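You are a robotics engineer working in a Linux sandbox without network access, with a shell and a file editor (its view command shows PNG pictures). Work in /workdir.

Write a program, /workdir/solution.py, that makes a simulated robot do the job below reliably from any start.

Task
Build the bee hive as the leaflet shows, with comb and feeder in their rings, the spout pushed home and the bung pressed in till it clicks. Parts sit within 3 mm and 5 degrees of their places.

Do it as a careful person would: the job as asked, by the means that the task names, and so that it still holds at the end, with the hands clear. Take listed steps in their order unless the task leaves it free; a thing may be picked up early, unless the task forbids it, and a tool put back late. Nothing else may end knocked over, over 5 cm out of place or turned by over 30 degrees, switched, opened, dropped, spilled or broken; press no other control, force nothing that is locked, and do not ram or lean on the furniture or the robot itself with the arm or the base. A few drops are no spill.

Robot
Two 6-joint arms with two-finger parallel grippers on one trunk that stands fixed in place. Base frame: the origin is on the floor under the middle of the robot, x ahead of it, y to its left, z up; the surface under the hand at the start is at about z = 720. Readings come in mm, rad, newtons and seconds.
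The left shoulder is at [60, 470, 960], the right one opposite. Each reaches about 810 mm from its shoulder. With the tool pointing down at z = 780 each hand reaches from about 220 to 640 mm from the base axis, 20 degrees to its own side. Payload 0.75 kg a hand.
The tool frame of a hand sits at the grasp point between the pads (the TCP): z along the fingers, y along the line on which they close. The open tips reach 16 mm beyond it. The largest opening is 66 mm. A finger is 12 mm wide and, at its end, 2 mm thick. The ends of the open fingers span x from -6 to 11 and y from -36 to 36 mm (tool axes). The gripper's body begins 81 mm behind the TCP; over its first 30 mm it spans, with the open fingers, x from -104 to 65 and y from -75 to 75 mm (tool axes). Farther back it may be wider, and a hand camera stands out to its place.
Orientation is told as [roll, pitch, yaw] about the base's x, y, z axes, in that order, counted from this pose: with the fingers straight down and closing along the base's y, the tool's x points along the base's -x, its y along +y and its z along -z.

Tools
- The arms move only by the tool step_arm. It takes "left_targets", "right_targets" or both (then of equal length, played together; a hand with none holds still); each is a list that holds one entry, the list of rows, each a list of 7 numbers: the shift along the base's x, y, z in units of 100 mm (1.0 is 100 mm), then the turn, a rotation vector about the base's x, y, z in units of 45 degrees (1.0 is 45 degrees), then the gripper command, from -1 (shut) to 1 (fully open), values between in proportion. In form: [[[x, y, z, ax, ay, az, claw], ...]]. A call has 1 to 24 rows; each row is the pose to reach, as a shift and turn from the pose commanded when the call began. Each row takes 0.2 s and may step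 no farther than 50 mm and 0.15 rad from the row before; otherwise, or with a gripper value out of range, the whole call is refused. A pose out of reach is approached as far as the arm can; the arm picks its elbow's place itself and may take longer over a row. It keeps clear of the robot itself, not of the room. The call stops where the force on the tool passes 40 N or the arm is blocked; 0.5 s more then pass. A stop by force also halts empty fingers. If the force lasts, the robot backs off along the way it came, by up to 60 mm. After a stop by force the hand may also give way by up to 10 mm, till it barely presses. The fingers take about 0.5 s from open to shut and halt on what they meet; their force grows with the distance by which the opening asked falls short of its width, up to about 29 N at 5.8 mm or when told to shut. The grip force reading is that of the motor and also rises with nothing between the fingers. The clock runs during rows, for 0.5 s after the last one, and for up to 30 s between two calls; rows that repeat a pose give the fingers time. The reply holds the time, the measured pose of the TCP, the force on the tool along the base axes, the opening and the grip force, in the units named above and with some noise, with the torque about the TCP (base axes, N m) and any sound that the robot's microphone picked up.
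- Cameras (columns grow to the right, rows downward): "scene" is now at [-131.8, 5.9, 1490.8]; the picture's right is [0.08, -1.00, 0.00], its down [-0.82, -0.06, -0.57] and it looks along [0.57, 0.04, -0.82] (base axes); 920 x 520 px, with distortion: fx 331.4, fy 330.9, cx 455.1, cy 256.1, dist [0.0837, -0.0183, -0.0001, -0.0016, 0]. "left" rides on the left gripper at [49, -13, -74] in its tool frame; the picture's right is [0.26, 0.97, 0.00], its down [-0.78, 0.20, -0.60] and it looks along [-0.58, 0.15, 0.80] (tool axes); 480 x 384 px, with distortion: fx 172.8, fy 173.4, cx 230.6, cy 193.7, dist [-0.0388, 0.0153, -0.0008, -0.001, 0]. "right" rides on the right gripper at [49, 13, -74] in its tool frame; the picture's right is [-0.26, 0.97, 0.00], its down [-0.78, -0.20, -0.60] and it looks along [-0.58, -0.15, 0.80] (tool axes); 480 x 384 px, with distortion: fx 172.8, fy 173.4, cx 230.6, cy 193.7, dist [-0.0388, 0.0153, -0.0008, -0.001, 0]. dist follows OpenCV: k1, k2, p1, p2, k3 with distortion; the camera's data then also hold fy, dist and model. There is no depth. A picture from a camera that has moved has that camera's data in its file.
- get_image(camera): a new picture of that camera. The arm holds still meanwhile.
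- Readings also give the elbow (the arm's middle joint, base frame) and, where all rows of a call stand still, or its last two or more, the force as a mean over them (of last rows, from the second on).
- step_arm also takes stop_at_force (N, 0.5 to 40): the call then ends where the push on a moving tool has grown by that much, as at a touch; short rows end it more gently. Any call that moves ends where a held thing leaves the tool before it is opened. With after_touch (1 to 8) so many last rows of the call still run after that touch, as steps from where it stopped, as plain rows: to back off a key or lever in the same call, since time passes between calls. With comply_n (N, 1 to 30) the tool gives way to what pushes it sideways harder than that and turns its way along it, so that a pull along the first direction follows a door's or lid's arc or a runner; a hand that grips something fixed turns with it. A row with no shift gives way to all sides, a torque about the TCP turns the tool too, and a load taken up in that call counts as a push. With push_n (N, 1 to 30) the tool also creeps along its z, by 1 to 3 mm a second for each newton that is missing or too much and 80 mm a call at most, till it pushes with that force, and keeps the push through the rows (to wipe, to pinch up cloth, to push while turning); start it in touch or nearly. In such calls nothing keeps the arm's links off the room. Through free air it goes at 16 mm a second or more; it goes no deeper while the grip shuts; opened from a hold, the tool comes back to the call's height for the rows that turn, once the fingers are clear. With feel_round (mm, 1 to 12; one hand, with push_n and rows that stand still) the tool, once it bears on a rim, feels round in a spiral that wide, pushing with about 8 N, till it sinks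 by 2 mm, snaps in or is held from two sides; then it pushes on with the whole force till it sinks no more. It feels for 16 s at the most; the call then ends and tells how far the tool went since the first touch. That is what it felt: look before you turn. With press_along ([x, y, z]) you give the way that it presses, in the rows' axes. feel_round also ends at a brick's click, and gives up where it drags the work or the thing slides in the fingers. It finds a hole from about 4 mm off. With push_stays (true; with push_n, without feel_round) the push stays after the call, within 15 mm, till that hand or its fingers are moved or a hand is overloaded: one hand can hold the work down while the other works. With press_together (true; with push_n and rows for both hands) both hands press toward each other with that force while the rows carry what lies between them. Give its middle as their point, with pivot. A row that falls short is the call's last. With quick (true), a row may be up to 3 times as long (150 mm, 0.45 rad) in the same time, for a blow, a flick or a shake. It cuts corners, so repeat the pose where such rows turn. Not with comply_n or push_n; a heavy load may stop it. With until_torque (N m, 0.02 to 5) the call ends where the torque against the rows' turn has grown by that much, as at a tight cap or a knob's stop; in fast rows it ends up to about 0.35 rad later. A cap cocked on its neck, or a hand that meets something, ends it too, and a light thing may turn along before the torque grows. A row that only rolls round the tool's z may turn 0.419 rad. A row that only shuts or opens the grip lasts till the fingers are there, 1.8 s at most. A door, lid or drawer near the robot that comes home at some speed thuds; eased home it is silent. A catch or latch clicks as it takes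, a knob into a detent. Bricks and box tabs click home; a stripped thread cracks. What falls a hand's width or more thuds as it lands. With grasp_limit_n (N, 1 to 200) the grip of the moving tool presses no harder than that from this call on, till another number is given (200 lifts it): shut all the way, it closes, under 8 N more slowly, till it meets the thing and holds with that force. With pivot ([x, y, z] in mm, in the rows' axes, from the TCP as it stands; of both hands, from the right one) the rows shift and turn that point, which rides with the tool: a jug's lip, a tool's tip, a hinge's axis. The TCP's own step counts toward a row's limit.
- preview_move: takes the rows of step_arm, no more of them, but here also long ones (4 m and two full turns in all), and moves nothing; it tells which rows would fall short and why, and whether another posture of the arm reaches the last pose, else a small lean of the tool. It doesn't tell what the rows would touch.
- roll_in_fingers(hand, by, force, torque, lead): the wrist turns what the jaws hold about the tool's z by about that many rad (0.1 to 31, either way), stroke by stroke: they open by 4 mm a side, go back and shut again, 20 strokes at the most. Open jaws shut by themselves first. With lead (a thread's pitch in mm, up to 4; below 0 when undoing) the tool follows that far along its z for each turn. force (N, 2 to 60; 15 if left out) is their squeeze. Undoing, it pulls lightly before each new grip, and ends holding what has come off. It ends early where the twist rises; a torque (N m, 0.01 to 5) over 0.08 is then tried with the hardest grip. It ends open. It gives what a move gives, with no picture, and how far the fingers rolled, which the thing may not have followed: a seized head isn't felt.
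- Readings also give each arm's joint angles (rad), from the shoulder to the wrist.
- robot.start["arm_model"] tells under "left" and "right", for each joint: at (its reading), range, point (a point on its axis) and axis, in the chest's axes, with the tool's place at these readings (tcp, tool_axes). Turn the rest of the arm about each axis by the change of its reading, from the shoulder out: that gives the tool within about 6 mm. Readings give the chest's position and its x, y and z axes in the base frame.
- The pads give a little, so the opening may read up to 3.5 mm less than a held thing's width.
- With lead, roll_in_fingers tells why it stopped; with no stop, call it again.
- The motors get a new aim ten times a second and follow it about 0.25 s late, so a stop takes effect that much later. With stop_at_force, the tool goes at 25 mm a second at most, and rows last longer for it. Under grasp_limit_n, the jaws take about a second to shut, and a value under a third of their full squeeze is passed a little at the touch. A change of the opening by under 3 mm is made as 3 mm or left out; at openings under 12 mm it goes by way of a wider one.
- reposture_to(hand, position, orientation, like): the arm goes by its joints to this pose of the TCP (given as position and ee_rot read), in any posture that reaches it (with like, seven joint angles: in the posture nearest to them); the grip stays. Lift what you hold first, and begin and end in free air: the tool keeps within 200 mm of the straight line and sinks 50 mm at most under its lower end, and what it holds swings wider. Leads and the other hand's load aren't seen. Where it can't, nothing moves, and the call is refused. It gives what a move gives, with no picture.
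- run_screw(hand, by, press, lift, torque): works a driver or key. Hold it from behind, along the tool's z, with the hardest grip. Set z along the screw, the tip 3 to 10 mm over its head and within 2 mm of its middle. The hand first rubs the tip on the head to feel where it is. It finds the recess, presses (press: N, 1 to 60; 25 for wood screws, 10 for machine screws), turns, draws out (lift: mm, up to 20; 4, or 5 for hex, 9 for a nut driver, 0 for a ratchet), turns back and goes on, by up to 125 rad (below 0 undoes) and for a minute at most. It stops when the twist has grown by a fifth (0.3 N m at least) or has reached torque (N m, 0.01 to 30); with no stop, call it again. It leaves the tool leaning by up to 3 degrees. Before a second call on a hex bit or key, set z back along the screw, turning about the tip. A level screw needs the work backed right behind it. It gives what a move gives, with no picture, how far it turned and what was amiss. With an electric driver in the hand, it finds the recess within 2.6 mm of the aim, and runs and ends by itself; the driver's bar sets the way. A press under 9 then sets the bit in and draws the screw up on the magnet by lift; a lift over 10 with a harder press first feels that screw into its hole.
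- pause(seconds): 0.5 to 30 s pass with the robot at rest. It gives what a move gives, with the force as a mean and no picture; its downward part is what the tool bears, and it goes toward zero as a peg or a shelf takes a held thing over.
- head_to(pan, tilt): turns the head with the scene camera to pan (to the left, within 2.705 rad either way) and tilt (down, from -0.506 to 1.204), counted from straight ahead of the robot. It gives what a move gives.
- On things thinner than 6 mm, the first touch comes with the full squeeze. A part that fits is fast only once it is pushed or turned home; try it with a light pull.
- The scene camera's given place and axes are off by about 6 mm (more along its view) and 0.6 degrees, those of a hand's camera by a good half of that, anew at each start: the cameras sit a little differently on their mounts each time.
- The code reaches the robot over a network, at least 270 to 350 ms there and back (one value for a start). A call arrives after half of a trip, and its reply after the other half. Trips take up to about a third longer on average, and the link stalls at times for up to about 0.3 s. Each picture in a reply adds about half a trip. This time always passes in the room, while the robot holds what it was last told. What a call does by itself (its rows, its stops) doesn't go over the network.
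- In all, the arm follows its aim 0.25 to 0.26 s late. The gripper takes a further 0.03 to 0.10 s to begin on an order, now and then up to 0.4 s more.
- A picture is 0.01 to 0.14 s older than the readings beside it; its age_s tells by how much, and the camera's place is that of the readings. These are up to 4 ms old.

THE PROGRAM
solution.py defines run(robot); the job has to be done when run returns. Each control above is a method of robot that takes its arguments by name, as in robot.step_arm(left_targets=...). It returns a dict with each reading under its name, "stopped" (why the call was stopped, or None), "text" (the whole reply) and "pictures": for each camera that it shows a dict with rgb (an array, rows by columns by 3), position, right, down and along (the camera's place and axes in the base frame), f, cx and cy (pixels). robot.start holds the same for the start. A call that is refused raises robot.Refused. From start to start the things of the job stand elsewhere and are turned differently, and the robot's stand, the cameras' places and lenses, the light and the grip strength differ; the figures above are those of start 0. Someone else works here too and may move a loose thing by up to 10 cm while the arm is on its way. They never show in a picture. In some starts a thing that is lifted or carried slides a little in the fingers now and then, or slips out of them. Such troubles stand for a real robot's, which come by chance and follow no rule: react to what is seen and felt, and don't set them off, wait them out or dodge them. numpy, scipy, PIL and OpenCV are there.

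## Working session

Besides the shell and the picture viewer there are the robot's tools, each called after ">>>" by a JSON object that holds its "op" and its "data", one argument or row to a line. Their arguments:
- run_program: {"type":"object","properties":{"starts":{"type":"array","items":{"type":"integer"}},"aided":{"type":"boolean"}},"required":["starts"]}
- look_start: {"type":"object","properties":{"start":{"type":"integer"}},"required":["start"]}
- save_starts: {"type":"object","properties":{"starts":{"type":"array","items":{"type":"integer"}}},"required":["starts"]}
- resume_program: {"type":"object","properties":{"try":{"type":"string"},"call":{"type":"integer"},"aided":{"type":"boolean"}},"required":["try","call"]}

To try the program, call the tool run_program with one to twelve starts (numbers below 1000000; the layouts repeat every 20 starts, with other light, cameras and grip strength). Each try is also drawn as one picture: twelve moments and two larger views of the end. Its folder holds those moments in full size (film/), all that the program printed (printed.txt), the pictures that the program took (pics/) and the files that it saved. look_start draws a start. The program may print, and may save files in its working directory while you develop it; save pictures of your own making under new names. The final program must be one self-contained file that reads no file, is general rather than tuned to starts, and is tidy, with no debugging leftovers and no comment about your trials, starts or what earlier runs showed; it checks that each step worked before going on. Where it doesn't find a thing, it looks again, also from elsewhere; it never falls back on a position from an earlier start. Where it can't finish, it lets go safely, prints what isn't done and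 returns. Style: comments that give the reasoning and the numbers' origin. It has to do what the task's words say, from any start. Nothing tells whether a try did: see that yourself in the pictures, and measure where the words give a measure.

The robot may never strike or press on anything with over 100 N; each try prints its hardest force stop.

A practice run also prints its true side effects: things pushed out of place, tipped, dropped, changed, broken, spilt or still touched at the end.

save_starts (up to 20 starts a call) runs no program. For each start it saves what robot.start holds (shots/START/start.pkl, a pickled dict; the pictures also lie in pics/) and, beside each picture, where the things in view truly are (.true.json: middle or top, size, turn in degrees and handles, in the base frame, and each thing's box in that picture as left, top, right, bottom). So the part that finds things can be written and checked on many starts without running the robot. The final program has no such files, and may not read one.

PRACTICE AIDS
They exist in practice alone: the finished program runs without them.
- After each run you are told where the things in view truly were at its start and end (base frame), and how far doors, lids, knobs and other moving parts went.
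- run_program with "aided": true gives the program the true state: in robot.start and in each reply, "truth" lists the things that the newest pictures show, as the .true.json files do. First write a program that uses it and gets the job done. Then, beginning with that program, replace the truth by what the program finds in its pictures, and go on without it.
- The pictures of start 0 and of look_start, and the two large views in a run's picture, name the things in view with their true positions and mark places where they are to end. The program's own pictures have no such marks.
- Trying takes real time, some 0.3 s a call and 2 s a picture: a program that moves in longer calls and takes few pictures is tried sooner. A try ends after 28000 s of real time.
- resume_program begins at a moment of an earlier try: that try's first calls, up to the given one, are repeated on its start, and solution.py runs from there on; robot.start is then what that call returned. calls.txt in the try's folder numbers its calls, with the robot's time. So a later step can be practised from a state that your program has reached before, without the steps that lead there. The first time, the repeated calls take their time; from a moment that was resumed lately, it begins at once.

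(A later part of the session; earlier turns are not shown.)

```bash
cd /workdir; cat src/g_job.py | sed -n 500,970p
```

```text
        skin = np.vstack([box_edges(solid, 12)[:, :3] for solid in shape.solids[-2:]])
        turns = [angle * share for share in (1, 0.75, 0.5, 0.3, 0.15, 0)]
        turns += [-np.sign(angle) * step for step in (90, 60, 30)] if abs(angle) > 120 else []
        courses = []
        for share, degrees in itertools.product((1, 0.5, 0), turns):
            left = (1 - share) * norm(way) + min(abs(wrap(angle - degrees)), 170) * 0.9
            course = [shift(*share * way * min(1, 1.5 * s)) @ A @ turn(Z, degrees * s) @ inv(middle)
                      for s in np.linspace(0, 1, 13)]
            rooms = [solids.distance(apply(T, skin)).min() for T in course]
            if (share or degrees) and min(rooms) > min(5, rooms[0] - 0.5):
                courses.append((left, course))
        starts = [(side, G) for side, G in itertools.product(SIDES, grasps('floor'))
                  if strain(inverse(side, here @ G @ shift(0, 0, -55))) < np.inf]
        for _, course in sorted(courses, key=first):
            options = []
            for side, G in starts:
                path = [inverse(side, T @ G) for T in course[::2]]
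                cost = max(map(strain, path))
                if cost < 2 and np.abs(np.diff(path, axis=0)).max() < 0.9:
                    options.append((cost + 4 * (1 + G[2, 2]), side, G, path))
            for _, side, G, path in sorted(options, key=first)[:40]:
                if self.clearance(side, path, self.obstacles(side, ['floor', *SIDES]), FULL_OPENING) > 10:
                    return side, G, course
        raise Setback('no way to move the floor')

    def lay_floor(self):
        """Drags the floor to the site by its ring, in as many grasps as the turn takes."""
        world, goal = self.world, self.site()
        for _ in range(6):
            self.make_sure_of('floor')
            offset, degrees = miss('floor', world.pose('floor'), goal)
            if norm(offset) < 15 and degrees < 8:
                return
            side, G, course = self.plan_drag(goal)
            # The ring is only 4 mm narrower than the open fingers, and 5 mm high.
            T = self.reach(side, 'floor', G, FULL_OPENING, near=10, tolerance=0.8)
            self.slide(side, shift(0, 0, -1.5) @ T, 4, free=False)
            self.shut(side, 'floor', width_of('floor', G))
            world.attach('floor', side, spread(1, 1))
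            poses = [T @ G for T in course]
            self.drive(side, [q for A, B in zip(poses, poses[1:]) for q in straight(side, A, B, 25)], False, 1)
            self.grip(side, FULL_OPENING)
            world.attach('floor', None, spread(3, (2, 2, 8)))
            world.stand('floor')
            self.inspected.discard('floor')
            self.lift(side, 40)
            self.inspect('floor', side)
        raise Setback('the floor does not get to its place')

    # -- building

    def watch(self, side, name, goal, tools):
        """Puts this hand's camera where it sees the part go in, clear of the other's poses."""
        world, worker = self.world, other_side(side)
        more = [group for T in tools for group in arm_solids(worker, inverse(worker, T), world.opening[worker] + 13.5)]
        more += [(goal @ shift(0, 0, z), SHAPES[name].solids) for z in (0, 45)]
        screen = Solids(more[:3] + world.groups((name, *SIDES)))
        skin, mount = apply(goal @ shift(0, 0, 5), SHAPES[name].skin[::3]), world.local[f'{side} camera']

        def cost(q, _):
            return 6 * screen.hide(skin, (forward(side, q) @ mount)[:3, 3]).mean() ** 2

        q = self.viewpoint(side, apply(goal, SHAPES[name].centre),
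                           np.array([130, 160, 200, 240]) + SHAPES[name].radius, AROUND,
                           (50, 60, 40) if name == 'feeder' else (30, 40, 20), cost, more)
        if q is None:
            raise NoWay(f'no view of the place for the {name}')
        self.travel(side, q, FULL_OPENING)
        self.find_hive(side)

    def seat(self, name):
        """Where the part belongs, turned as near to how it is as serves equally well."""
        base, T = SEATS[name]
        return nearest(name, self.world.pose(name), self.world.pose(base) @ T)

    def to_go(self, name):
        return (inv(self.seat(name)) @ self.world.pose(name))[:3, 3]

    def sticks(self, name):
        """Whether a push fit is in its hole, so that a pull would take the hive along."""
        if name not in ('spout', 'bung') or SEATS[name][0] not in self.built:
            return False
        offset, degrees = miss(name, self.world.pose(name), self.seat(name))
        return -4 < offset[2] < {'spout': SPOUT_SHANK + 0.5, 'bung': BUNG_SHANK - 3}[name] \
            and norm(offset[:2]) < 6 and degrees < 15

    def seated(self, name):
        """Whether the estimate has a part in its seat.

        Pegs and rings allow no in-between: a part that is down is in its place, and one
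        that misses stands some 5 mm too high. So the limits across can be generous.
        """
        offset, degrees = miss(name, self.world.pose(name), self.seat(name))
        across, angle = (4.5, 7) if SHAPES[name].round else (7, 4.5)
        return abs(offset[2]) < 2.7 and norm(offset[:2]) < across and degrees < angle

    def tool_at(self, name, depth, rise=0):
        """The tool's pose that holds the part so far before its seat."""
        return shift(0, 0, rise) @ self.seat(name) @ shift(0, 0, depth) @ inv(self.world.local[name])

    def fetch(self, name):
        """Brings a part before its seat, with the other hand watching. Gives the carrying hand."""
        world, base, before = self.world, SEATS[name][0], BEFORE[name]
        goal = self.seat(name) @ shift(0, 0, 4 * (name == 'bung'))      # the fingers don't follow it home
        _, side, G, goal = self.make_handy(name, alike(name, goal), before * goal[:3, 2])
        seat, watcher = inv(world.pose(base)) @ goal, other_side(side)
        self.pick(side, name, G)
        tools = [goal @ shift(0, 0, z) @ G for z in (0, GUIDE[name], before)]

        def carry():
            self.travel(side, inverse(side, world.pose(base) @ seat @ shift(0, 0, before) @ G))

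        try:    # the hive is best seen before the part hides it
            self.watch(watcher, name, goal, tools)
            carry()
        except NoWay:
            self.park(watcher)
            carry()
            self.watch(watcher, name, goal, tools)
        world.slip(name, 1.5)
        if not self.see(side, name) | self.see(watcher, name):
            raise Setback(f'the {name} is not to be seen in the hand')
        return side

    def touch(self, side, name, lead):
        """Lowers a part 4 mm into its guide. If it stands on top, that presses but lightly.

        Gives by how much it has landed aside. The arm errs alike each time, so
        the next try aims off by the lead.
        """
        self.slide(side, shift(*lead) @ self.tool_at(name, GUIDE[name] + 5), 4)
        self.see(other_side(side), name)
        self.slide(side, shift(*lead) @ self.tool_at(name, GUIDE[name] - 4), 2, free=False)
        return (self.world.pose(name) - self.seat(name))[:3, 3] * (1, 1, 0)

    def rub(self, side, name, reach):
        """Strokes a part round its seat while the arm's spring bears on it, so that it drops in."""
        T, seat = self.world.pose(name), self.seat(name)
        middle = np.r_[(seat - T)[:2, 3], 50 * rotvec(seat[:3, :3] @ T[:3, :3].T)[2]]
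        point = self.world.local[name][:3, 3]
        self.command(side, [stroked(side, self.aim[side], point, middle + stroke) for stroke in spiral(reach)])
        self.world.slip('floor', reach / 2)

    def look_again(self, side, name):
        """Measures a held part anew, as it may have slid; tells whether the watching hand saw it."""
        self.world.slip(name, 1.5)
        self.world.slip('floor', 1.5)
        return self.see(other_side(side), name)

    def draw_back(self, side, name):
        self.lift(side, GUIDE[name] + 15 - self.to_go(name)[2])
        self.see(side, name)
        self.see(other_side(side), name)

    def lower(self, side, name):
        """Puts a part that fits loosely into its ring or onto its pegs."""
        on_top, lead = GUIDE[name] - 2.3, 0 * Z
        for _ in range(5):
            lead = lead - 0.7 * self.touch(side, name, lead)
            for reach in (3.5, 6):
                if self.to_go(name)[2] > on_top:
                    self.rub(side, name, reach)
            if self.to_go(name)[2] < on_top:
                self.slide(side, self.tool_at(name, -1.5), 3, free=False)
                if self.to_go(name)[2] > 1.5:
                    self.slide(side, self.tool_at(name, -3), free=False)
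                    self.rub(side, name, 2.5)
            self.look_again(side, name)
            if self.seated(name):
                return
            self.draw_back(side, name)
        raise Setback(f'the {name} does not go into its place')

    def push_backed(self, side):
        """Pushes the held spout on while the other hand's shut fingertips back the hive from behind."""
        world, helper = self.world, other_side(side)
        view, inward = world.joints(helper), -self.seat('spout')[:3, 2]
        # At the spout's height, or the frame would tip. The fingers taper, so they have to lean well back.
        choices = [grasp((0, HALF + 4, HOLE_Z), azimuth, lean) @ shift(0, 0, -8)
                   for azimuth in range(0, 360, 15) for lean in LEANS if abs(lean) > 25]
        plan = self.plan('blue frame', choices, sides=[helper], width=0)
        if not plan:
            raise NoWay('no hand to back the hive with')
        T = world.pose('blue frame') @ plan.grasp
        self.travel(helper, inverse(helper, shift(*15 * inward) @ T @ shift(0, 0, -15)), 0)
        self.slide(helper, shift(*6 * inward) @ T, 8)
        self.slide(helper, T, 3, free=False)
        poses = {hand: world.pose(hand) for hand in SIDES}
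        # By turns, so that the two pushes never differ by more than friction takes up.
        for hand, force in ((side, 5), (helper, 8), (side, 13), (side, 5), (helper, 0), (side, 0)):
            self.press(hand, poses[hand], force, inward if hand == side else -inward)
        self.slide(helper, shift(*20 * inward) @ world.pose(helper) @ shift(0, 0, -40))
        self.travel(helper, view, FULL_OPENING)

    def start_spout(self, side):
        """Sets the spout's nose into the entrance, where it sticks.

        It has to come within 0.7 mm, finer than the arm can aim. So it is drawn
        down the wall in a zigzag of 0.6 mm pitch, while the arm's spring bears on it.
        The light hive gives way to a push, so a miss feels like a hit. But if the
        nose is in, the hive follows when the hand draws back.
        """
        world, watcher, heights = self.world, other_side(side), np.linspace(3.6, -1.8, 10).repeat(2)

        def move(way):
            self.slide(side, shift(*way * self.seat('spout')[:3, 2]) @ world.pose(side), 2, free=False)

        def measure():
            world.loosen('floor', spread((2, 6, 0), (0, 0, 2)))
            self.find_hive(watcher)

        for _ in range(5):
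            self.slide(side, self.tool_at('spout', SPOUT_SHANK + 4, heights[0]), 4)
            self.see(side, 'spout')
            self.slide(side, self.tool_at('spout', SPOUT_SHANK - 4, heights[0]), 2, free=False)
            across = 2.5 * self.seat('spout')[:3, 1] * (1, 1, 0)
            self.wiggle(side, [self.tool_at('spout', SPOUT_SHANK - 6.5 + 0.7 * height, height) for height in heights],
                        world.pose('spout')[:3, 3], itertools.cycle([across, across, -across, -across]))
            measure()
            with contextlib.suppress(NoWay):
                self.push_backed(side)
            move(7)
            measure()
            if self.sticks('spout'):
                move(-3)
                return measure()
        raise Setback('the spout does not find the entrance')

    def start_bung(self, side):
        """Sets the bung into its hole, with no more force than the pads are sure to pass on.

        Pressed or rubbed on the rim it would tip in the fingers, so a miss is lifted and aimed anew.
        """
        self.clicked, lead = False, 0 * Z
        for _ in range(8):
            aside = self.touch(side, 'bung', lead)
            T, lead = self.world.pose(side), lead - 0.7 * aside
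            for force in (5, 11, 0) if norm(aside) < 2.2 else ():
                if force < 10 or self.to_go('bung')[2] < BUNG_SHANK - 3:
                    self.press(side, T, force)
            self.look_again(side, 'bung')
            if self.clicked or self.sticks('bung'):
                return
            self.draw_back(side, 'bung')
            if miss('bung', self.world.pose('bung'), self.seat('bung'))[1] > 15:
                break
        raise Setback('the bung does not find its hole')

    def push_bung(self):
        """Presses on the bung's head with the shut fingertips, ever harder till it clicks."""
        world = self.world
        top = SEATS['bung'][1][2, 3] + BUNG_H + max(self.to_go('bung')[2], 0)
        choices = [tiptoe((0, 0, top), azimuth, lean) for azimuth in AROUND for lean in LEANS[1:-1]]
        side, G = self.access('lid', choices, ignore=['bung'], width=0)
        T = self.reach(side, 'lid', G, 0, near=8)
        self.slide(side, shift(0, 0, -2) @ T, 4, free=False)
        for force in range(12, 34, 3):
            # The click comes 2 mm before the end. At a reading of 40 N the robot would stop.
            clicked = self.clicked
            self.press(side, T, force, reach=2.5 * (force > 12))
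            if clicked or self.reply[f'{side}_wrist_force'][2] > 34:
                break
        self.press(side, T, 0)
        self.lift(side, 45)
        self.grip(side, FULL_OPENING)
        if not self.clicked:
            raise Setback('the bung has not clicked')
        world.put('bung', 'lid', SEATS['bung'][1], spread((0.5, 0.5, 1.5), 1))
        self.look_over('bung', [side])

    def look_over(self, name, sides):
        self.world.slip('floor', 1)
        if not any([self.see(side, name) for side in sides]):
            raise Setback(f'the {name} is not to be seen in its place')

    def release(self, side, name):
        self.let_go(side, name, SEATS[name][0], BEFORE[name] + 5)
        self.look_over(name, (side, other_side(side)))

    def draw_spout(self):
        """Slides the spout back, since the chocks beside it leave no room for a deep grasp."""
        world = self.world
        if norm((world.pose('spout') - self.chocks)[:3, 3]) > 10:
            return
        # The chocks reach up to its axis. The tips rest on them, and pinch lightly.
        ways = [inv(IN_CHOCKS) @ tiptoe((-8, 0, 12), azimuth, lean) for azimuth in (0, 180) for lean in LEANS]
        self.make_room('spout', ways, 10)
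        side, G = self.access('spout', ways, width=10)
        T = self.reach(side, 'spout', G, 29, near=14, tolerance=0.9)
        self.slide(side, shift(0, 0, -2) @ T, 4, free=False)
        self.shut(side, 'spout', 22, force=10)
        world.attach('spout', side, spread(0.5, 1))
        axis = world.pose('spout')[:3, 2]
        aim = goal = shift(*17 * axis) @ T
        for _ in range(3):      # the tips' friction on the chocks holds the hand back
            self.slide(side, aim, 4, free=False)
            short = (goal - world.pose(side))[:3, 3] @ axis
            if short < 2.5:
                break
            aim = shift(*short * axis) @ aim
        self.let_go(side, 'spout', None)
        world.loosen('spout', spread(3, 2))
        world.stand('spout')

    def push_spout(self):
        """Pushes the spout home with one finger while the other backs the wall from inside.

        So the light hive bears no net force and stays where it is.
        """
        world = self.world
        home = HALF - INNER + SPOUT_LENGTH - SPOUT_SHANK
        width = home + max(self.to_go('spout')[2], 0)
        choices = [grasp((0, 6 - INNER - FULL_OPENING / 2, HOLE_Z), azimuth, lean)
                   for azimuth in (0, 180) for lean in LEANS]
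        side, G = self.access('blue frame', choices, ignore=['spout'], width=width)
        T = self.reach(side, 'blue frame', G, FULL_OPENING, near=28)
        # The inner finger goes down along the wall, for the outer one to clear the spout.
        inward = world.pose('floor')[:3, 1]
        self.slide(side, shift(*-7 * inward) @ T @ shift(0, 0, -28), 3, free=False)
        self.slide(side, shift(*-7 * inward) @ T, 6, free=False)
        for span in (width, home):      # the hand keeps midway between the wall and the spout's end
            self.slide(side, shift(*((FULL_OPENING - span) / 2 - 6) * inward) @ T, 2, free=False)
            self.grip(side, 0)
        left = world.opening[side] - home
        if left < -5:
            raise Setback('the spout is not in the entrance')
        world.put('spout', 'blue frame', SEATS['spout'][1] @ shift(0, 0, max(left, 0)), spread((0.5, 0.5, 1.5), 1))
        self.grip(side, min(home + left + 12, FULL_OPENING))
        self.lift(side, 70)
        world.loosen('floor', spread((3, 3, 0), (0, 0, 2)))
        self.look_over('spout', [side])

    def confirm(self, name):
        """Takes in that a part sits in its seat, if what was seen allows it."""
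        world, (base, seat) = self.world, SEATS[name]
        if not self.seated(name):
            raise Setback(f'the {name} is not seated')
        world.attach(name, base, spread(0, 0))
        seat = nearest(name, world.local[name], seat)

        def measure():
            T, J = world.relative(base, name)
            return twist(inv(T) @ seat), J

        play = 1.2 if name in ('comb', 'feeder') else 0.5
        world.update(measure, spread((play, play, 0.2), (0.2, 0.2, 90 if SHAPES[name].round else 0.5)))
        self.built.append(name)

    def place(self, name):
        self.make_sure_of(name)
        if name == 'spout':
            if not self.sticks(name):
                self.draw_spout()
                side = self.fetch(name)
                self.start_spout(side)
                self.release(side, name)
            self.push_spout()
        elif name == 'bung':
            if not self.sticks(name):
                side = self.fetch(name)
                self.start_bung(side)
                self.release(side, name)
            self.push_bung()
        elif not self.seated(name):
            side = self.fetch(name)
            self.lower(side, name)
            self.release(side, name)
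            if name == 'blue frame':    # only its entrance tells whether it faces the right way
                self.park(other_side(side))
                self.inspect(name, side)
        self.confirm(name)

    # -- the whole

    def drop(self, name):
        """Takes in that a part has left the fingers: it lies on the hive or on the table below."""
        world = self.world
        world.attach(name, None, spread(3, 3))
        self.mistrust(name)
        if SEATS[name][0] in ('floor', *self.built) and norm(self.to_go(name)[:2]) < 15:
            world.local[name] = self.seat(name) @ shift(0, 0, GUIDE[name] / 2)
        else:
            F = world.footprint(name)
            self.lay_out(name, shift(*F[:2, 3], TABLE_Z + BOARD_H / 2) @ turn(Z, heading(F[:3, 0])) @ world.rest(name))

    def put_back(self, side, name):
        """Sets a held part down where it came from, but rather on the table than on the hive."""
        world, source = self.world, self.source[name]
        if 'frame' in name and 4 < world.opening[side] < 12:       # it hangs by a peg
            pad = apply(inv(world.local[name]), PAD[:3, 3])
            peg = np.sign(pad[0]) * PEG_X, 0, 2 * SHAPES[name].half[2] - PEG_H / 2
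            world.put(name, side, world.local[name] @ shift(*pad - peg), spread(3, 8, shift(*peg)))
        self.lift(side, 40)
        with contextlib.suppress(NoWay):
            self.park(other_side(side))
        goals = [goal for poses in self.free_places(name) for T in poses for goal in alike(name, T)]
        for goal in [source] + goals if source[2, 3] < TABLE_Z + FLOOR_H else goals + [source]:
            with contextlib.suppress(NoWay):
                return self.set_down(side, name, goal)
        raise Setback(f'no place to set the {name} down')

    def free_hands(self):
        """After a setback: puts back what is still held, opens the fingers and draws off."""
        world = self.world
        for side in SIDES:
            name = self.held(side)
            if self.asked[side] > 0:
                continue
            self.take(self.robot.pause(seconds=0.5))
            if name in SEATS and world.opening[side] < 4:
                self.drop(name)
            elif name in SEATS and not self.sticks(name):
                self.put_back(side, name)
                continue
            elif name:
                world.attach(name, None, spread(4, 4))
            self.grip(side, min(world.opening[side] + 14, FULL_OPENING))
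            self.lift(side, 40)
        for name in set(world.parts()) - {*self.built, *BOARDS}:
            if world.parent[name]:
                world.attach(name, None, spread(4, 4))

    def steps(self):
        """The steps in their order, each with what it is to bring about."""
        return [('finding the parts', self.survey), ('making room', self.clear_site),
                ('the floor', self.lay_floor)] + [
            (f'the {name}', functools.partial(self.place, name)) for name in SEATS]

    def begin(self):
        self.take(self.robot.head_to(pan=0.0, tilt=0.8))
        for side in SIDES:
            self.world.track(self.picture(side), side)

    def attempt(self, step):
        """Does a step, after a setback from a fresh look; tells whether it got done."""
        self.shunned = []
        for _ in range(ATTEMPTS):
            try:
                self.free_hands()
                self.overview()
                step()
                return True
            except Exception as setback:    # whatever it was, the hands have to be freed
                print(f'Setback: {setback}')
                self.inspected.clear()
                self.shunned.append({side: self.world.joints(side) for side in SIDES})
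                for side in SIDES:      # a false fit may have misled the estimate
                    self.world.loosen(f'{side} offset', np.diag(0.1 * OFFSET) ** 2)
        return False

    def withdraw(self):
        """Leaves with empty hands, as far as the way is clear."""
        for action in [self.free_hands] * 2 + [functools.partial(self.park, side) for side in SIDES]:
            try:
                action()
            except Exception as setback:
                print(f'Setback: {setback}')


def run(robot):
    job = Job(robot)
    job.begin()
    steps = job.steps()
    while steps and job.attempt(steps[0][1]):
        steps.pop(0)
    job.withdraw()
    print('Not done: ' + ', '.join(map(first, steps)) if steps else 'The hive is built.')
```

```bash
cd /workdir/dev; time bash mock.sh
```

```text
0 cpu 26 sim 547 calls 197 pics 102 fee:l0 flo:l10 com:l0 blu:l10 spo:l10 spo:l10 back 0.92 blu:l10 gre:l0 yel:r30 yel:r30 fee:l10 lid:r30 bun:r30 lid:l20
1 cpu 31 sim 539 calls 203 pics 105 bun:r0 flo:r20 com:l20 blu:l0 spo:l10 spo:l10 back 0.92 blu:r10 gre:l20 yel:r10 yel:r0 fee:r40 fee:r20 lid:r10 bun:r10 lid:r20
2 cpu 24 sim 498 calls 183 pics 99 flo:r10 com:l20 blu:l0 spo:l10 spo:l10 back 0.98 blu:r10 gre:l20 yel:r10 yel:r10 fee:r30 lid:r10 bun:r20 lid:r20
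3 cpu 28 sim 528 calls 195 pics 102 bun:r0 flo:r20 com:l10 blu:l10 spo:l10 spo:l10 back 0.98 blu:r10 gre:l20 yel:r10 yel:r0 fee:r10 lid:r20 bun:r20 lid:r20
4 cpu 32 sim 541 calls 204 pics 105 fee:r0 bun:r0 flo:r0 com:l20 blu:l0 spo:l10 spo:l10 back 0.83 blu:r0 gre:l20 yel:r0 yel:r10 fee:r0 lid:r0 bun:r0 lid:r10
5 cpu 25 sim 517 calls 184 pics 99 flo:l10 com:l10 blu:l0 spo:l10 spo:l10 back 0.93 blu:l10 gre:l0 yel:r20 yel:r20 fee:r30 lid:r30 bun:r30 lid:l20
6 cpu 27 sim 532 calls 196 pics 102 bun:r0 flo:r20 com:l20 blu:l0 spo:l10 spo:l10 back 0.96 blu:r10 gre:l20 yel:r10 yel:r0 fee:r10 lid:r10 bun:r10 lid:r20
7 cpu 27 sim 519 calls 189 pics 101 flo:r20 flo:r10 com:l20 blu:l20 spo:l10 spo:l10 back 0.98 blu:r10 gre:l20 yel:r10 yel:r0 fee:r10 lid:r10 bun:r20 lid:r20
8 cpu 33 sim 585 calls 213 pics 105 bun:r0 flo:r10 com:l30 blu:l30 spo:l10 spo:l10 back 0.88 blu:r0 gre:l30 yel:r0 yel:r0 fee:r40 fee:r20 lid:r10 bun:r10 lid:r10
9 cpu 26 sim 553 calls 202 pics 104 fee:r0 flo:l40 flo:r10 com:l20 blu:l0 spo:l10 spo:l10 back 0.98 blu:l10 gre:l20 yel:r0 yel:r0 fee:r20 lid:r20 bun:r20 lid:r20
10 cpu 28 sim 553 calls 204 pics 104 fee:r0 flo:r20 flo:r10 com:l20 blu:l0 spo:l10 spo:l10 back 0.98 blu:r10 gre:l0 yel:r10 yel:r10 fee:r10 lid:r10 bun:r20 lid:r20
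11 cpu 24 sim 527 calls 194 pics 102 fee:r0 flo:r30 com:l20 blu:l20 spo:l10 spo:l10 back 0.98 blu:r10 gre:l20 yel:r10 yel:r0 fee:r10 lid:r20 bun:r40 lid:r20
12 cpu 24 sim 538 calls 197 pics 102 fee:r0 flo:r30 com:l40 blu:l30 spo:l10 spo:l10 back 0.89 blu:r0 gre:l30 yel:r0 yel:r0 fee:r0 lid:r0 bun:r10 lid:r10
13 cpu 28 sim 531 calls 194 pics 102 bun:r0 flo:r0 com:l40 blu:l40 spo:l10 spo:l15 back 0.81 blu:r0 gre:l40 yel:r0 yel:r0 fee:r0 lid:r0 bun:r0 lid:r0
14 cpu 27 sim 594 calls 216 pics 108 fee:l0 bun:r30 flo:l30 com:l10 blu:l0 spo:l10 spo:l10 back 1.12 blu:l10 gre:l20 yel:r30 yel:r30 fee:l20 lid:r0 lid:r40 bun:r40 lid:l30
15 cpu 28 sim 520 calls 192 pics 102 bun:r0 flo:r10 com:l20 blu:l0 spo:l10 spo:l10 back 0.98 blu:r10 gre:l20 yel:r10 yel:r10 fee:r10 lid:r10 bun:r10 lid:r20
16 cpu 27 sim 535 calls 190 pics 100 flo:l20 com:l0 blu:l0 spo:l10 spo:l10 back 1.12 blu:l10 gre:l0 yel:r30 yel:r30 fee:r30 lid:r50 bun:l30 lid:l10
17 cpu 30 sim 528 calls 194 pics 102 bun:r0 flo:r10 com:l30 blu:l30 spo:l10 spo:l10 back 0.90 blu:r0 gre:l30 yel:r0 yel:r10 fee:r30 lid:r0 bun:r0 lid:r10
18 cpu 25 sim 529 calls 192 pics 99 flo:r0 com:l40 blu:l40 spo:l10 spo:l15 back 0.81 blu:r0 gre:r20 yel:r0 yel:r10 fee:r10 lid:r0 bun:r20 lid:r0
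19 cpu 30 sim 584 calls 217 pics 107 fee:r0 bun:r30 flo:r30 flo:r10 com:l20 blu:l0 spo:l10 spo:l10 back 0.98 blu:r10 gre:l20 yel:r10 yel:r10 fee:r10 lid:r10 bun:r20 lid:r20
real	4m40.555s
user	9m3.262s
sys	0m0.255s
```

```bash
cd /workdir; cp -r src src_028; cd dev; python3 mk.py
```

```text
(no output)
```

>>> {"op": "run_program", "data": {
  "starts": [54,55,57,58,59,60,61,62,65,66,69,73],
  "aided": true
}}

```text
start 54: the program ran to its end; ended at 1154 s after 436 calls; force stops 0; side effects: none; picture: runs/028_start54/film.png
truly, at the start (base frame, mm): hive floor middle [511.0, 11.0, 738.0], turned 142.0 degrees; wax comb middle [615.0, 410.0, 744.0], turned -91.0 degrees; blue brood frame middle [491.0, 430.0, 763.0], turned 74.0 degrees; entrance spout middle [450.0, 258.0, 739.0], turned -91.0 degrees; green riser frame middle [605.0, 220.0, 756.0], turned 85.0 degrees; yellow honey frame middle [492.0, -217.0, 753.0], turned -36.0 degrees; yellow honey frame middle [431.0, -408.0, 753.0], turned -139.0 degrees; orange feeder middle [373.0, 30.0, 734.0], turned 90.0 degrees; hive lid middle [625.0, -426.0, 743.0], turned 11.0 degrees; cork bung middle [374.0, 86.0, 734.0], turned 54.0 degrees; honey board middle [545.0, -265.0, 735.0], turned -90.0 degrees; brood board middle [539.0, 332.0, 735.0], turned -91.0 degrees
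truly, at the end (base frame, mm): hive floor middle [454.0, 41.0, 738.0], turned -144.0 degrees; blue brood frame middle [463.0, 29.0, 781.0], turned -144.0 degrees; entrance spout middle [422.0, 84.0, 768.0], turned -144.0 degrees; green riser frame middle [463.0, 29.0, 834.0], turned 36.0 degrees; yellow honey frame middle [463.0, 29.0, 916.0], turned 36.0 degrees; yellow honey frame middle [463.0, 29.0, 876.0], turned 36.0 degrees; orange feeder middle [462.0, 29.0, 910.0], turned 80.0 degrees; hive lid middle [647.0, -370.0, 757.0], turned 4.0 degrees; cork bung middle [620.0, -136.0, 742.0], turned 33.0 degrees; corn mill crank middle [560.0, -679.0, 905.0], turned to -0.0 degrees (shut 0.0, open 360.0)
truly, parts that move: corn mill crank turns from 0 (shut) to 360 (open) degrees: -0 at the start, -0 to -0 on the way, -0 at the end
Setback: the right arm stopped in row 7 (right hand): the held thing left the tool; the commanded pose is now the measured one
Setback: the lid is nowhere to be seen
Setback: the lid is nowhere to be seen
Setback: the lid is nowhere to be seen
Setback: the lid is nowhere to be seen
Setback: the lid is nowhere to be seen
Not done: the lid, the bung
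real 1410 s, cpu 219 s, calls 436 | [436] SETBACK the lid is nowhere to be seen

start 55: the program ran to its end; ended at 848 s after 368 calls; force stops 0; side effects: none; picture: runs/028_start55/film.png
truly, at the start (base frame, mm): hive floor middle [487.0, -39.0, 738.0], turned 60.0 degrees; wax comb middle [596.0, 345.0, 744.0], turned 102.0 degrees; blue brood frame middle [377.0, 354.0, 763.0], turned 82.0 degrees; entrance spout middle [413.0, 171.0, 739.0], turned -95.0 degrees; green riser frame middle [534.0, 182.0, 756.0], turned -71.0 degrees; yellow honey frame middle [569.0, -243.0, 753.0], turned -91.0 degrees; yellow honey frame middle [370.0, -353.0, 753.0], turned -20.0 degrees; orange feeder middle [368.0, -225.0, 742.0], turned 84.0 degrees; hive lid middle [566.0, -403.0, 744.0], turned -91.0 degrees; cork bung middle [343.0, -134.0, 734.0], turned -167.0 degrees; honey board middle [493.0, -322.0, 735.0], turned -91.0 degrees; brood board middle [505.0, 239.0, 735.0], turned -95.0 degrees
truly, at the end (base frame, mm): hive floor middle [416.0, -40.0, 738.0], turned -143.0 degrees; blue brood frame middle [425.0, -53.0, 781.0], turned -143.0 degrees; entrance spout middle [384.0, 2.0, 768.0], turned -143.0 degrees; green riser frame middle [425.0, -53.0, 834.0], turned -143.0 degrees; yellow honey frame middle [424.0, -53.0, 916.0], turned -143.0 degrees; yellow honey frame middle [425.0, -53.0, 876.0], turned 37.0 degrees; hive lid middle [425.0, -53.0, 947.0], turned 37.0 degrees; cork bung middle [425.0, -53.0, 949.0], turned 172.0 degrees; corn mill crank middle [510.0, -729.0, 905.0], turned to -0.0 degrees (shut 0.0, open 360.0); honey board middle [493.0, -322.0, 735.0], turned -91.0 degrees
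truly, parts that move: corn mill crank turns from 0 (shut) to 360 (open) degrees: -0 at the start, -0 to -0 on the way, -0 at the end
The hive is built.
real 1112 s, cpu 105 s, calls 368 | [367]   miss bung [ 0.   0.1 -1. ] 0.57

start 57: the program ran to its end; ended at 1171 s after 458 calls; force stops 0; side effects: none; picture: runs/028_start57/film.png
truly, at the start (base frame, mm): hive floor middle [507.0, -79.0, 738.0], turned 89.0 degrees; wax comb middle [579.0, 233.0, 744.0], turned -5.0 degrees; blue brood frame middle [472.0, 339.0, 763.0], turned 2.0 degrees; entrance spout middle [387.0, 139.0, 739.0], turned -97.0 degrees; green riser frame middle [494.0, 92.0, 756.0], turned -103.0 degrees; yellow honey frame middle [566.0, -299.0, 753.0], turned -90.0 degrees; yellow honey frame middle [386.0, -448.0, 753.0], turned -38.0 degrees; orange feeder middle [646.0, -158.0, 734.0], turned 102.0 degrees; hive lid middle [567.0, -459.0, 744.0], turned -90.0 degrees; cork bung middle [447.0, -191.0, 734.0], turned 49.0 degrees; brood board middle [483.0, 204.0, 735.0], turned -97.0 degrees; honey board middle [491.0, -379.0, 735.0], turned -90.0 degrees
truly, at the end (base frame, mm): hive floor middle [400.0, -82.0, 738.0], turned -142.0 degrees; blue brood frame middle [409.0, -93.0, 781.0], turned -142.0 degrees; entrance spout middle [367.0, -39.0, 768.0], turned -142.0 degrees; green riser frame middle [409.0, -92.0, 834.0], turned -142.0 degrees; yellow honey frame middle [409.0, -93.0, 916.0], turned -142.0 degrees; yellow honey frame middle [409.0, -93.0, 876.0], turned 38.0 degrees; hive lid middle [409.0, -94.0, 947.0], turned 38.0 degrees; cork bung middle [408.0, -94.0, 949.0], turned -158.0 degrees; corn mill crank middle [510.0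, -779.0, 905.0], turned to -0.0 degrees (shut 0.0, open 360.0); honey board middle [491.0, -379.0, 735.0], turned -90.0 degrees
truly, parts that move: corn mill crank turns from 0 (shut) to 360 (open) degrees: -0 at the start, -0 to -0 on the way, -0 at the end; mailer right inner wall turns from 90 (shut) to 0 (open) degrees: 0 at the start, 0 to 0 on the way, 0 at the end; mailer right outer wall turns from 90 (shut) to 0 (open) degrees: 0 at the start, 0 to 0 on the way, 0 at the end
Setback: the bung is nowhere to be seen
Setback: the bung is not where it was
The hive is built.
real 1400 s, cpu 171 s, calls 458 | [457]   miss bung [ 0.1 -0.  -0.5] 0.11

start 58: the program ran to its end; ended at 813 s after 357 calls; force stops 0; side effects: none; picture: runs/028_start58/film.png
truly, at the start (base frame, mm): hive floor middle [420.0, -157.0, 738.0], turned 106.0 degrees; wax comb middle [541.0, 239.0, 744.0], turned 83.0 degrees; blue brood frame middle [408.0, 266.0, 763.0], turned 56.0 degrees; entrance spout middle [341.0, 70.0, 739.0], turned -99.0 degrees; green riser frame middle [475.0, 32.0, 756.0], turned -1.0 degrees; yellow honey frame middle [507.0, -369.0, 753.0], turned -91.0 degrees; yellow honey frame middle [347.0, -592.0, 753.0], turned -164.0 degrees; orange feeder middle [296.0, -337.0, 742.0], turned -108.0 degrees; hive lid middle [504.0, -529.0, 744.0], turned -91.0 degrees; cork bung middle [581.0, -207.0, 734.0], turned -175.0 degrees; honey board middle [430.0, -447.0, 735.0], turned -91.0 degrees; brood board middle [439.0, 130.0, 735.0], turned -99.0 degrees; corn mill crank middle [460.0, -829.0, 905.0], turned to -0.0 degrees (shut 0.0, open 360.0)
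truly, at the end (base frame, mm): hive floor middle [345.0, -142.0, 738.0], turned -156.0 degrees; blue brood frame middle [351.0, -156.0, 781.0], turned -156.0 degrees; entrance spout middle [323.0, -93.0, 768.0], turned -156.0 degrees; green riser frame middle [350.0, -156.0, 834.0], turned -155.0 degrees; yellow honey frame middle [350.0, -156.0, 916.0], turned 24.0 degrees; yellow honey frame middle [350.0, -156.0, 876.0], turned -156.0 degrees; hive lid middle [350.0, -156.0, 947.0], turned 24.0 degrees; cork bung middle [350.0, -156.0, 949.0], turned -155.0 degrees; honey board middle [430.0, -447.0, 735.0], turned -91.0 degrees; corn mill crank middle [460.0, -829.0, 905.0], turned to -0.0 degrees (shut 0.0, open 360.0)
truly, parts that move: corn mill crank turns from 0 (shut) to 360 (open) degrees: -0 at the start, -0 to -0 on the way, -0 at the end
Setback: the feeder is not where it was
The hive is built.
real 1112 s, cpu 104 s, calls 357 | [356]   miss bung [-0.1  0.1 -0.4] 0.14

start 59: the program ran to its end; ended at 890 s after 384 calls; force stops 0; side effects: none; picture: runs/028_start59/film.png
truly, at the start (base frame, mm): hive floor middle [541.0, 11.0, 738.0], turned 91.0 degrees; wax comb middle [597.0, 307.0, 744.0], turned -166.0 degrees; blue brood frame middle [427.0, 382.0, 763.0], turned -18.0 degrees; entrance spout middle [399.0, 187.0, 739.0], turned -93.0 degrees; green riser frame middle [560.0, 174.0, 756.0], turned -93.0 degrees; yellow honey frame middle [570.0, -235.0, 753.0], turned -90.0 degrees; yellow honey frame middle [382.0, -481.0, 752.0], turned 135.0 degrees; orange feeder middle [423.0, -94.0, 734.0], turned 43.0 degrees; hive lid middle [569.0, -420.0, 744.0], turned -179.0 degrees; cork bung middle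 [588.0, -97.0, 734.0], turned 143.0 degrees; honey board middle [495.0, -315.0, 735.0], turned -90.0 degrees; brood board middle [490.0, 258.0, 735.0], turned -93.0 degrees
truly, at the end (base frame, mm): hive floor middle [401.0, -23.0, 738.0], turned -146.0 degrees; blue brood frame middle [410.0, -36.0, 781.0], turned -146.0 degrees; entrance spout middle [371.0, 21.0, 768.0], turned -146.0 degrees; green riser frame middle [410.0, -36.0, 834.0], turned -146.0 degrees; yellow honey frame middle [410.0, -37.0, 876.0], turned -146.0 degrees; yellow honey frame middle [409.0, -37.0, 916.0], turned -146.0 degrees; hive lid middle [409.0, -37.0, 947.0], turned -146.0 degrees; cork bung middle [409.0, -37.0, 949.0], turned 103.0 degrees; corn mill crank middle [510.0, -729.0, 905.0], turned to -0.0 degrees (shut 0.0, open 360.0); honey board middle [495.0, -315.0, 735.0], turned -90.0 degrees
truly, parts that move: corn mill crank turns from 0 (shut) to 360 (open) degrees: -0 at the start, -0 to -0 on the way, -0 at the end
The hive is built.
real 1173 s, cpu 109 s, calls 384 | [383]   miss bung [ 0.  -0.1 -0.8] 0.35

start 60: the program ran to its end; ended at 916 s after 392 calls; force stops 0; side effects: none; picture: runs/028_start60/film.png
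truly, at the start (base frame, mm): hive floor middle [509.0, 53.0, 738.0], turned 38.0 degrees; wax comb middle [582.0, 379.0, 744.0], turned 74.0 degrees; blue brood frame middle [426.0, 515.0, 762.0], turned 117.0 degrees; entrance spout middle [403.0, 266.0, 739.0], turned -92.0 degrees; green riser frame middle [565.0, 257.0, 756.0], turned -92.0 degrees; yellow honey frame middle [556.0, -146.0, 753.0], turned -89.0 degrees; yellow honey frame middle [401.0, -309.0, 753.0], turned -89.0 degrees; orange feeder middle [348.0, 22.0, 734.0], turned -127.0 degrees; hive lid middle [558.0, -346.0, 744.0], turned -101.0 degrees; cork bung middle [333.0, -184.0, 742.0], turned -111.0 degrees; honey board middle [483.0, -227.0, 735.0], turned -89.0 degrees; brood board middle [492.0, 339.0, 735.0], turned -92.0 degrees
truly, at the end (base frame, mm): hive floor middle [399.0, 60.0, 738.0], turned -144.0 degrees; blue brood frame middle [408.0, 48.0, 781.0], turned -144.0 degrees; entrance spout middle [367.0, 103.0, 768.0], turned -144.0 degrees; green riser frame middle [408.0, 48.0, 834.0], turned -143.0 degrees; yellow honey frame middle [408.0, 47.0, 916.0], turned 37.0 degrees; yellow honey frame middle [408.0, 48.0, 876.0], turned -143.0 degrees; hive lid middle [408.0, 46.0, 947.0], turned 37.0 degrees; cork bung middle [408.0, 46.0, 949.0], turned 166.0 degrees; corn mill crank middle [510.0, -629.0, 905.0], turned to -0.0 degrees (shut 0.0, open 360.0); brood board middle [492.0, 339.0, 735.0], turned -92.0 degrees
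truly, parts that move: corn mill crank turns from 0 (shut) to 360 (open) degrees: -0 at the start, -0 to -0 on the way, -0 at the end
The hive is built.
real 1494 s, cpu 111 s, calls 392 | [391]   miss bung [ 0.  -0.1 -0.7] 0.15

start 61: the program ran to its end; ended at 835 s after 358 calls; force stops 0; side effects: none; picture: runs/028_start61/film.png
truly, at the start (base frame, mm): hive floor middle [513.0, -39.0, 738.0], turned -90.0 degrees; wax comb middle [577.0, 290.0, 744.0], turned 177.0 degrees; blue brood frame middle [421.0, 400.0, 761.0], turned 111.0 degrees; entrance spout middle [379.0, 148.0, 739.0], turned -91.0 degrees; green riser frame middle [513.0, 139.0, 756.0], turned 154.0 degrees; yellow honey frame middle [540.0, -197.0, 753.0], turned 88.0 degrees; yellow honey frame middle [384.0, -314.0, 753.0], turned 95.0 degrees; orange feeder middle [648.0, -96.0, 734.0], turned 117.0 degrees; hive lid middle [426.0, -479.0, 743.0], turned -82.0 degrees; cork bung middle [393.0, -95.0, 734.0], turned -122.0 degrees; honey board middle [488.0, -315.0, 735.0], turned -92.0 degrees; brood board middle [468.0, 222.0, 735.0], turned -91.0 degrees
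truly, at the end (base frame, mm): hive floor middle [394.0, -35.0, 738.0], turned -151.0 degrees; blue brood frame middle [401.0, -48.0, 781.0], turned -152.0 degrees; entrance spout middle [368.0, 12.0, 768.0], turned -152.0 degrees; green riser frame middle [401.0, -48.0, 834.0], turned -152.0 degrees; yellow honey frame middle [402.0, -48.0, 876.0], turned 29.0 degrees; yellow honey frame middle [402.0, -48.0, 916.0], turned -152.0 degrees; hive lid middle [403.0, -48.0, 947.0], turned 28.0 degrees; cork bung middle [403.0, -48.0, 949.0], turned -82.0 degrees; corn mill crank middle [510.0, -729.0, 905.0], turned to -0.0 degrees (shut 0.0, open 360.0); honey board middle [488.0, -315.0, 735.0], turned -92.0 degrees
truly, parts that move: corn mill crank turns from 0 (shut) to 360 (open) degrees: -0 at the start, -0 to -0 on the way, -0 at the end
The hive is built.
real 1179 s, cpu 110 s, calls 358 | [357]   miss bung [ 0.1  0.  -0.5] 0.15

start 62: the program ran to its end; ended at 763 s after 333 calls; force stops 0; side effects: none; picture: runs/028_start62/film.png
truly, at the start (base frame, mm): hive floor middle [477.0, -47.0, 738.0], turned -110.0 degrees; wax comb middle [585.0, 309.0, 744.0], turned 74.0 degrees; blue brood frame middle [397.0, 325.0, 763.0], turned 44.0 degrees; entrance spout middle [402.0, 201.0, 739.0], turned -97.0 degrees; green riser frame middle [562.0, 177.0, 756.0], turned -97.0 degrees; yellow honey frame middle [553.0, -234.0, 753.0], turned -85.0 degrees; yellow honey frame middle [386.0, -498.0, 752.0], turned 6.0 degrees; orange feeder middle [612.0, -111.0, 734.0], turned -74.0 degrees; hive lid middle [566.0, -393.0, 744.0], turned -85.0 degrees; cork bung middle [393.0, -237.0, 742.0], turned -70.0 degrees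; brood board middle [497.0, 266.0, 735.0], turned -97.0 degrees; honey board middle [485.0, -319.0, 735.0], turned -85.0 degrees
truly, at the end (base frame, mm): hive floor middle [401.0, -16.0, 738.0], turned -144.0 degrees; blue brood frame middle [410.0, -28.0, 781.0], turned -144.0 degrees; entrance spout middle [370.0, 28.0, 768.0], turned -144.0 degrees; green riser frame middle [410.0, -28.0, 834.0], turned -144.0 degrees; yellow honey frame middle [410.0, -27.0, 876.0], turned 36.0 degrees; yellow honey frame middle [410.0, -27.0, 916.0], turned -144.0 degrees; hive lid middle [410.0, -27.0, 947.0], turned 36.0 degrees; cork bung middle [410.0, -27.0, 949.0], turned -109.0 degrees; corn mill crank middle [510.0, -729.0, 905.0], turned to -0.0 degrees (shut 0.0, open 360.0); honey board middle [485.0, -320.0, 735.0], turned -85.0 degrees
truly, parts that move: corn mill crank turns from 0 (shut) to 360 (open) degrees: -0 at the start, -0 to -0 on the way, -0 at the end
The hive is built.
real 1126 s, cpu 98 s, calls 333 | [332]   miss bung [-0.   0.1 -0.4] 0.13

start 65: the program ran to its end; ended at 827 s after 353 calls; force stops 0; side effects: none; picture: runs/028_start65/film.png
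truly, at the start (base frame, mm): hive floor middle [498.0, 43.0, 738.0], turned 75.0 degrees; wax comb middle [595.0, 417.0, 744.0], turned -156.0 degrees; blue brood frame middle [400.0, 468.0, 762.0], turned -135.0 degrees; entrance spout middle [401.0, 228.0, 739.0], turned -87.0 degrees; green riser frame middle [538.0, 264.0, 756.0], turned 149.0 degrees; yellow honey frame middle [527.0, -134.0, 753.0], turned 161.0 degrees; yellow honey frame middle [375.0, -378.0, 753.0], turned 118.0 degrees; orange feeder middle [352.0, -78.0, 742.0], turned 75.0 degrees; hive lid middle [563.0, -319.0, 744.0], turned 75.0 degrees; cork bung middle [342.0, -177.0, 742.0], turned 103.0 degrees; brood board middle [484.0, 308.0, 735.0], turned -87.0 degrees; honey board middle [493.0, -222.0, 735.0], turned -90.0 degrees
truly, at the end (base frame, mm): hive floor middle [403.0, 52.0, 738.0], turned -146.0 degrees; blue brood frame middle [411.0, 39.0, 781.0], turned -146.0 degrees; entrance spout middle [372.0, 96.0, 768.0], turned -146.0 degrees; green riser frame middle [410.0, 40.0, 834.0], turned -146.0 degrees; yellow honey frame middle [410.0, 40.0, 876.0], turned -146.0 degrees; yellow honey frame middle [410.0, 40.0, 916.0], turned 34.0 degrees; hive lid middle [409.0, 40.0, 947.0], turned 34.0 degrees; cork bung middle [409.0, 40.0, 949.0], turned 22.0 degrees; corn mill crank middle [510.0, -629.0, 905.0], turned to -0.0 degrees (shut 0.0, open 360.0); brood board middle [484.0, 308.0, 735.0], turned -87.0 degrees
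truly, parts that move: corn mill crank turns from 0 (shut) to 360 (open) degrees: -0 at the start, -0 to -0 on the way, -0 at the end
The hive is built.
real 1169 s, cpu 103 s, calls 353 | [352]   miss bung [-0.  -0.1  0.2] 0.28

start 66: the program ran to its end; ended at 935 s after 380 calls; force stops 0; side effects: none; picture: runs/028_start66/film.png
truly, at the start (base frame, mm): hive floor middle [534.0, -65.0, 738.0], turned -77.0 degrees; wax comb middle [597.0, 294.0, 744.0], turned 86.0 degrees; blue brood frame middle [360.0, 377.0, 762.0], turned 7.0 degrees; entrance spout middle [410.0, 174.0, 739.0], turned -89.0 degrees; green riser frame middle [572.0, 172.0, 756.0], turned -89.0 degrees; yellow honey frame middle [558.0, -261.0, 753.0], turned -94.0 degrees; yellow honey frame middle [389.0, -394.0, 753.0], turned 80.0 degrees; orange feeder middle [346.0, -280.0, 742.0], turned -75.0 degrees; hive lid middle [549.0, -421.0, 744.0], turned -94.0 degrees; cork bung middle [386.0, -99.0, 734.0], turned -8.0 degrees; honey board middle [479.0, -336.0, 735.0], turned -94.0 degrees; brood board middle [496.0, 251.0, 735.0], turned -89.0 degrees; bee hive leaflet middle [788.0, -82.0, 853.0], turned -96.0 degrees; corn mill crank middle [510.0, -729.0, 905.0], turned to -0.0 degrees (shut 0.0, open 360.0)
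truly, at the end (base frame, mm): hive floor middle [398.0, -35.0, 738.0], turned -145.0 degrees; blue brood frame middle [406.0, -48.0, 781.0], turned -146.0 degrees; entrance spout middle [367.0, 8.0, 768.0], turned -146.0 degrees; green riser frame middle [406.0, -48.0, 834.0], turned -146.0 degrees; yellow honey frame middle [406.0, -48.0, 876.0], turned -146.0 degrees; yellow honey frame middle [407.0, -48.0, 916.0], turned -146.0 degrees; hive lid middle [407.0, -48.0, 947.0], turned 34.0 degrees; cork bung middle [407.0, -48.0, 949.0], turned -136.0 degrees; corn mill crank middle [510.0, -729.0, 905.0], turned to -0.0 degrees (shut 0.0, open 360.0); honey board middle [479.0, -336.0, 735.0], turned -94.0 degrees
truly, parts that move: corn mill crank turns from 0 (shut) to 360 (open) degrees: -0 at the start, -0 to -0 on the way, -0 at the end
Setback: the right arm stopped in row 8 (right hand): the held thing left the tool; the commanded pose is now the measured one
The hive is built.
real 1333 s, cpu 174 s, calls 380 | [379]   miss bung [ 0.   0.1 -0.8] 0.40

start 69: the program ran to its end; ended at 861 s after 371 calls; force stops 0; side effects: none; picture: runs/028_start69/film.png
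truly, at the start (base frame, mm): hive floor middle [552.0, -5.0, 738.0], turned -58.0 degrees; wax comb middle [597.0, 346.0, 744.0], turned -91.0 degrees; blue brood frame middle [425.0, 335.0, 763.0], turned -69.0 degrees; entrance spout middle [433.0, 192.0, 739.0], turned -91.0 degrees; green riser frame middle [595.0, 186.0, 756.0], turned -91.0 degrees; yellow honey frame middle [581.0, -223.0, 753.0], turned -93.0 degrees; yellow honey frame middle [381.0, -393.0, 753.0], turned -159.0 degrees; orange feeder middle [347.0, -87.0, 734.0], turned 172.0 degrees; hive lid middle [563.0, -396.0, 744.0], turned 84.0 degrees; cork bung middle [491.0, -156.0, 742.0], turned 168.0 degrees; honey board middle [502.0, -299.0, 735.0], turned -93.0 degrees; brood board middle [521.0, 267.0, 735.0], turned -91.0 degrees
truly, at the end (base frame, mm): hive floor middle [419.0, -13.0, 738.0], turned -144.0 degrees; blue brood frame middle [428.0, -25.0, 781.0], turned -144.0 degrees; entrance spout middle [387.0, 30.0, 768.0], turned -144.0 degrees; green riser frame middle [428.0, -25.0, 834.0], turned -144.0 degrees; yellow honey frame middle [428.0, -25.0, 916.0], turned -144.0 degrees; yellow honey frame middle [428.0, -25.0, 876.0], turned 36.0 degrees; hive lid middle [429.0, -25.0, 947.0], turned 36.0 degrees; cork bung middle [429.0, -25.0, 949.0], turned 100.0 degrees; corn mill crank middle [510.0, -729.0, 905.0], turned to -0.0 degrees (shut 0.0, open 360.0)
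truly, parts that move: corn mill crank turns from 0 (shut) to 360 (open) degrees: -0 at the start, -0 to -0 on the way, -0 at the end
The hive is built.
real 1195 s, cpu 102 s, calls 371 | [370]   miss bung [ 0.1 -0.2 -0.3] 0.23

start 73: the program ran to its end; ended at 946 s after 404 calls; force stops 0; side effects: none; picture: runs/028_start73/film.png
truly, at the start (base frame, mm): hive floor middle [414.0, -176.0, 738.0], turned 90.0 degrees; wax comb middle [523.0, 247.0, 744.0], turned -92.0 degrees; blue brood frame middle [341.0, 245.0, 763.0], turned -70.0 degrees; entrance spout middle [364.0, 50.0, 739.0], turned -88.0 degrees; green riser frame middle [526.0, 50.0, 756.0], turned -88.0 degrees; yellow honey frame middle [494.0, -348.0, 753.0], turned -84.0 degrees; yellow honey frame middle [351.0, -580.0, 753.0], turned 119.0 degrees; orange feeder middle [389.0, -382.0, 742.0], turned -119.0 degrees; hive lid middle [511.0, -508.0, 744.0], turned -84.0 degrees; cork bung middle [297.0, -143.0, 734.0], turned 76.0 degrees; brood board middle [449.0, 128.0, 735.0], turned -88.0 degrees; honey board middle [428.0, -436.0, 735.0], turned -84.0 degrees
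truly, at the end (base frame, mm): hive floor middle [353.0, -142.0, 738.0], turned -148.0 degrees; blue brood frame middle [362.0, -155.0, 781.0], turned -148.0 degrees; entrance spout middle [325.0, -97.0, 768.0], turned -148.0 degrees; green riser frame middle [362.0, -155.0, 834.0], turned -148.0 degrees; yellow honey frame middle [363.0, -154.0, 916.0], turned 32.0 degrees; yellow honey frame middle [363.0, -155.0, 876.0], turned -148.0 degrees; hive lid middle [363.0, -154.0, 947.0], turned 32.0 degrees; cork bung middle [363.0, -154.0, 949.0], turned 95.0 degrees; honey board middle [428.0, -436.0, 735.0], turned -84.0 degrees; corn mill crank middle [460.0, -829.0, 905.0], turned to -0.0 degrees (shut 0.0, open 360.0)
truly, parts that move: corn mill crank turns from 0 (shut) to 360 (open) degrees: -0 at the start, -0 to -0 on the way, -0 at the end
Setback: the spout is not to be seen in its place
Setback: the spout is not to be seen in its place
Setback: the spout is not to be seen in its place
The hive is built.
real 1243 s, cpu 120 s, calls 404 | [403]   miss bung [-0.   0.2 -0.1] 0.27
```

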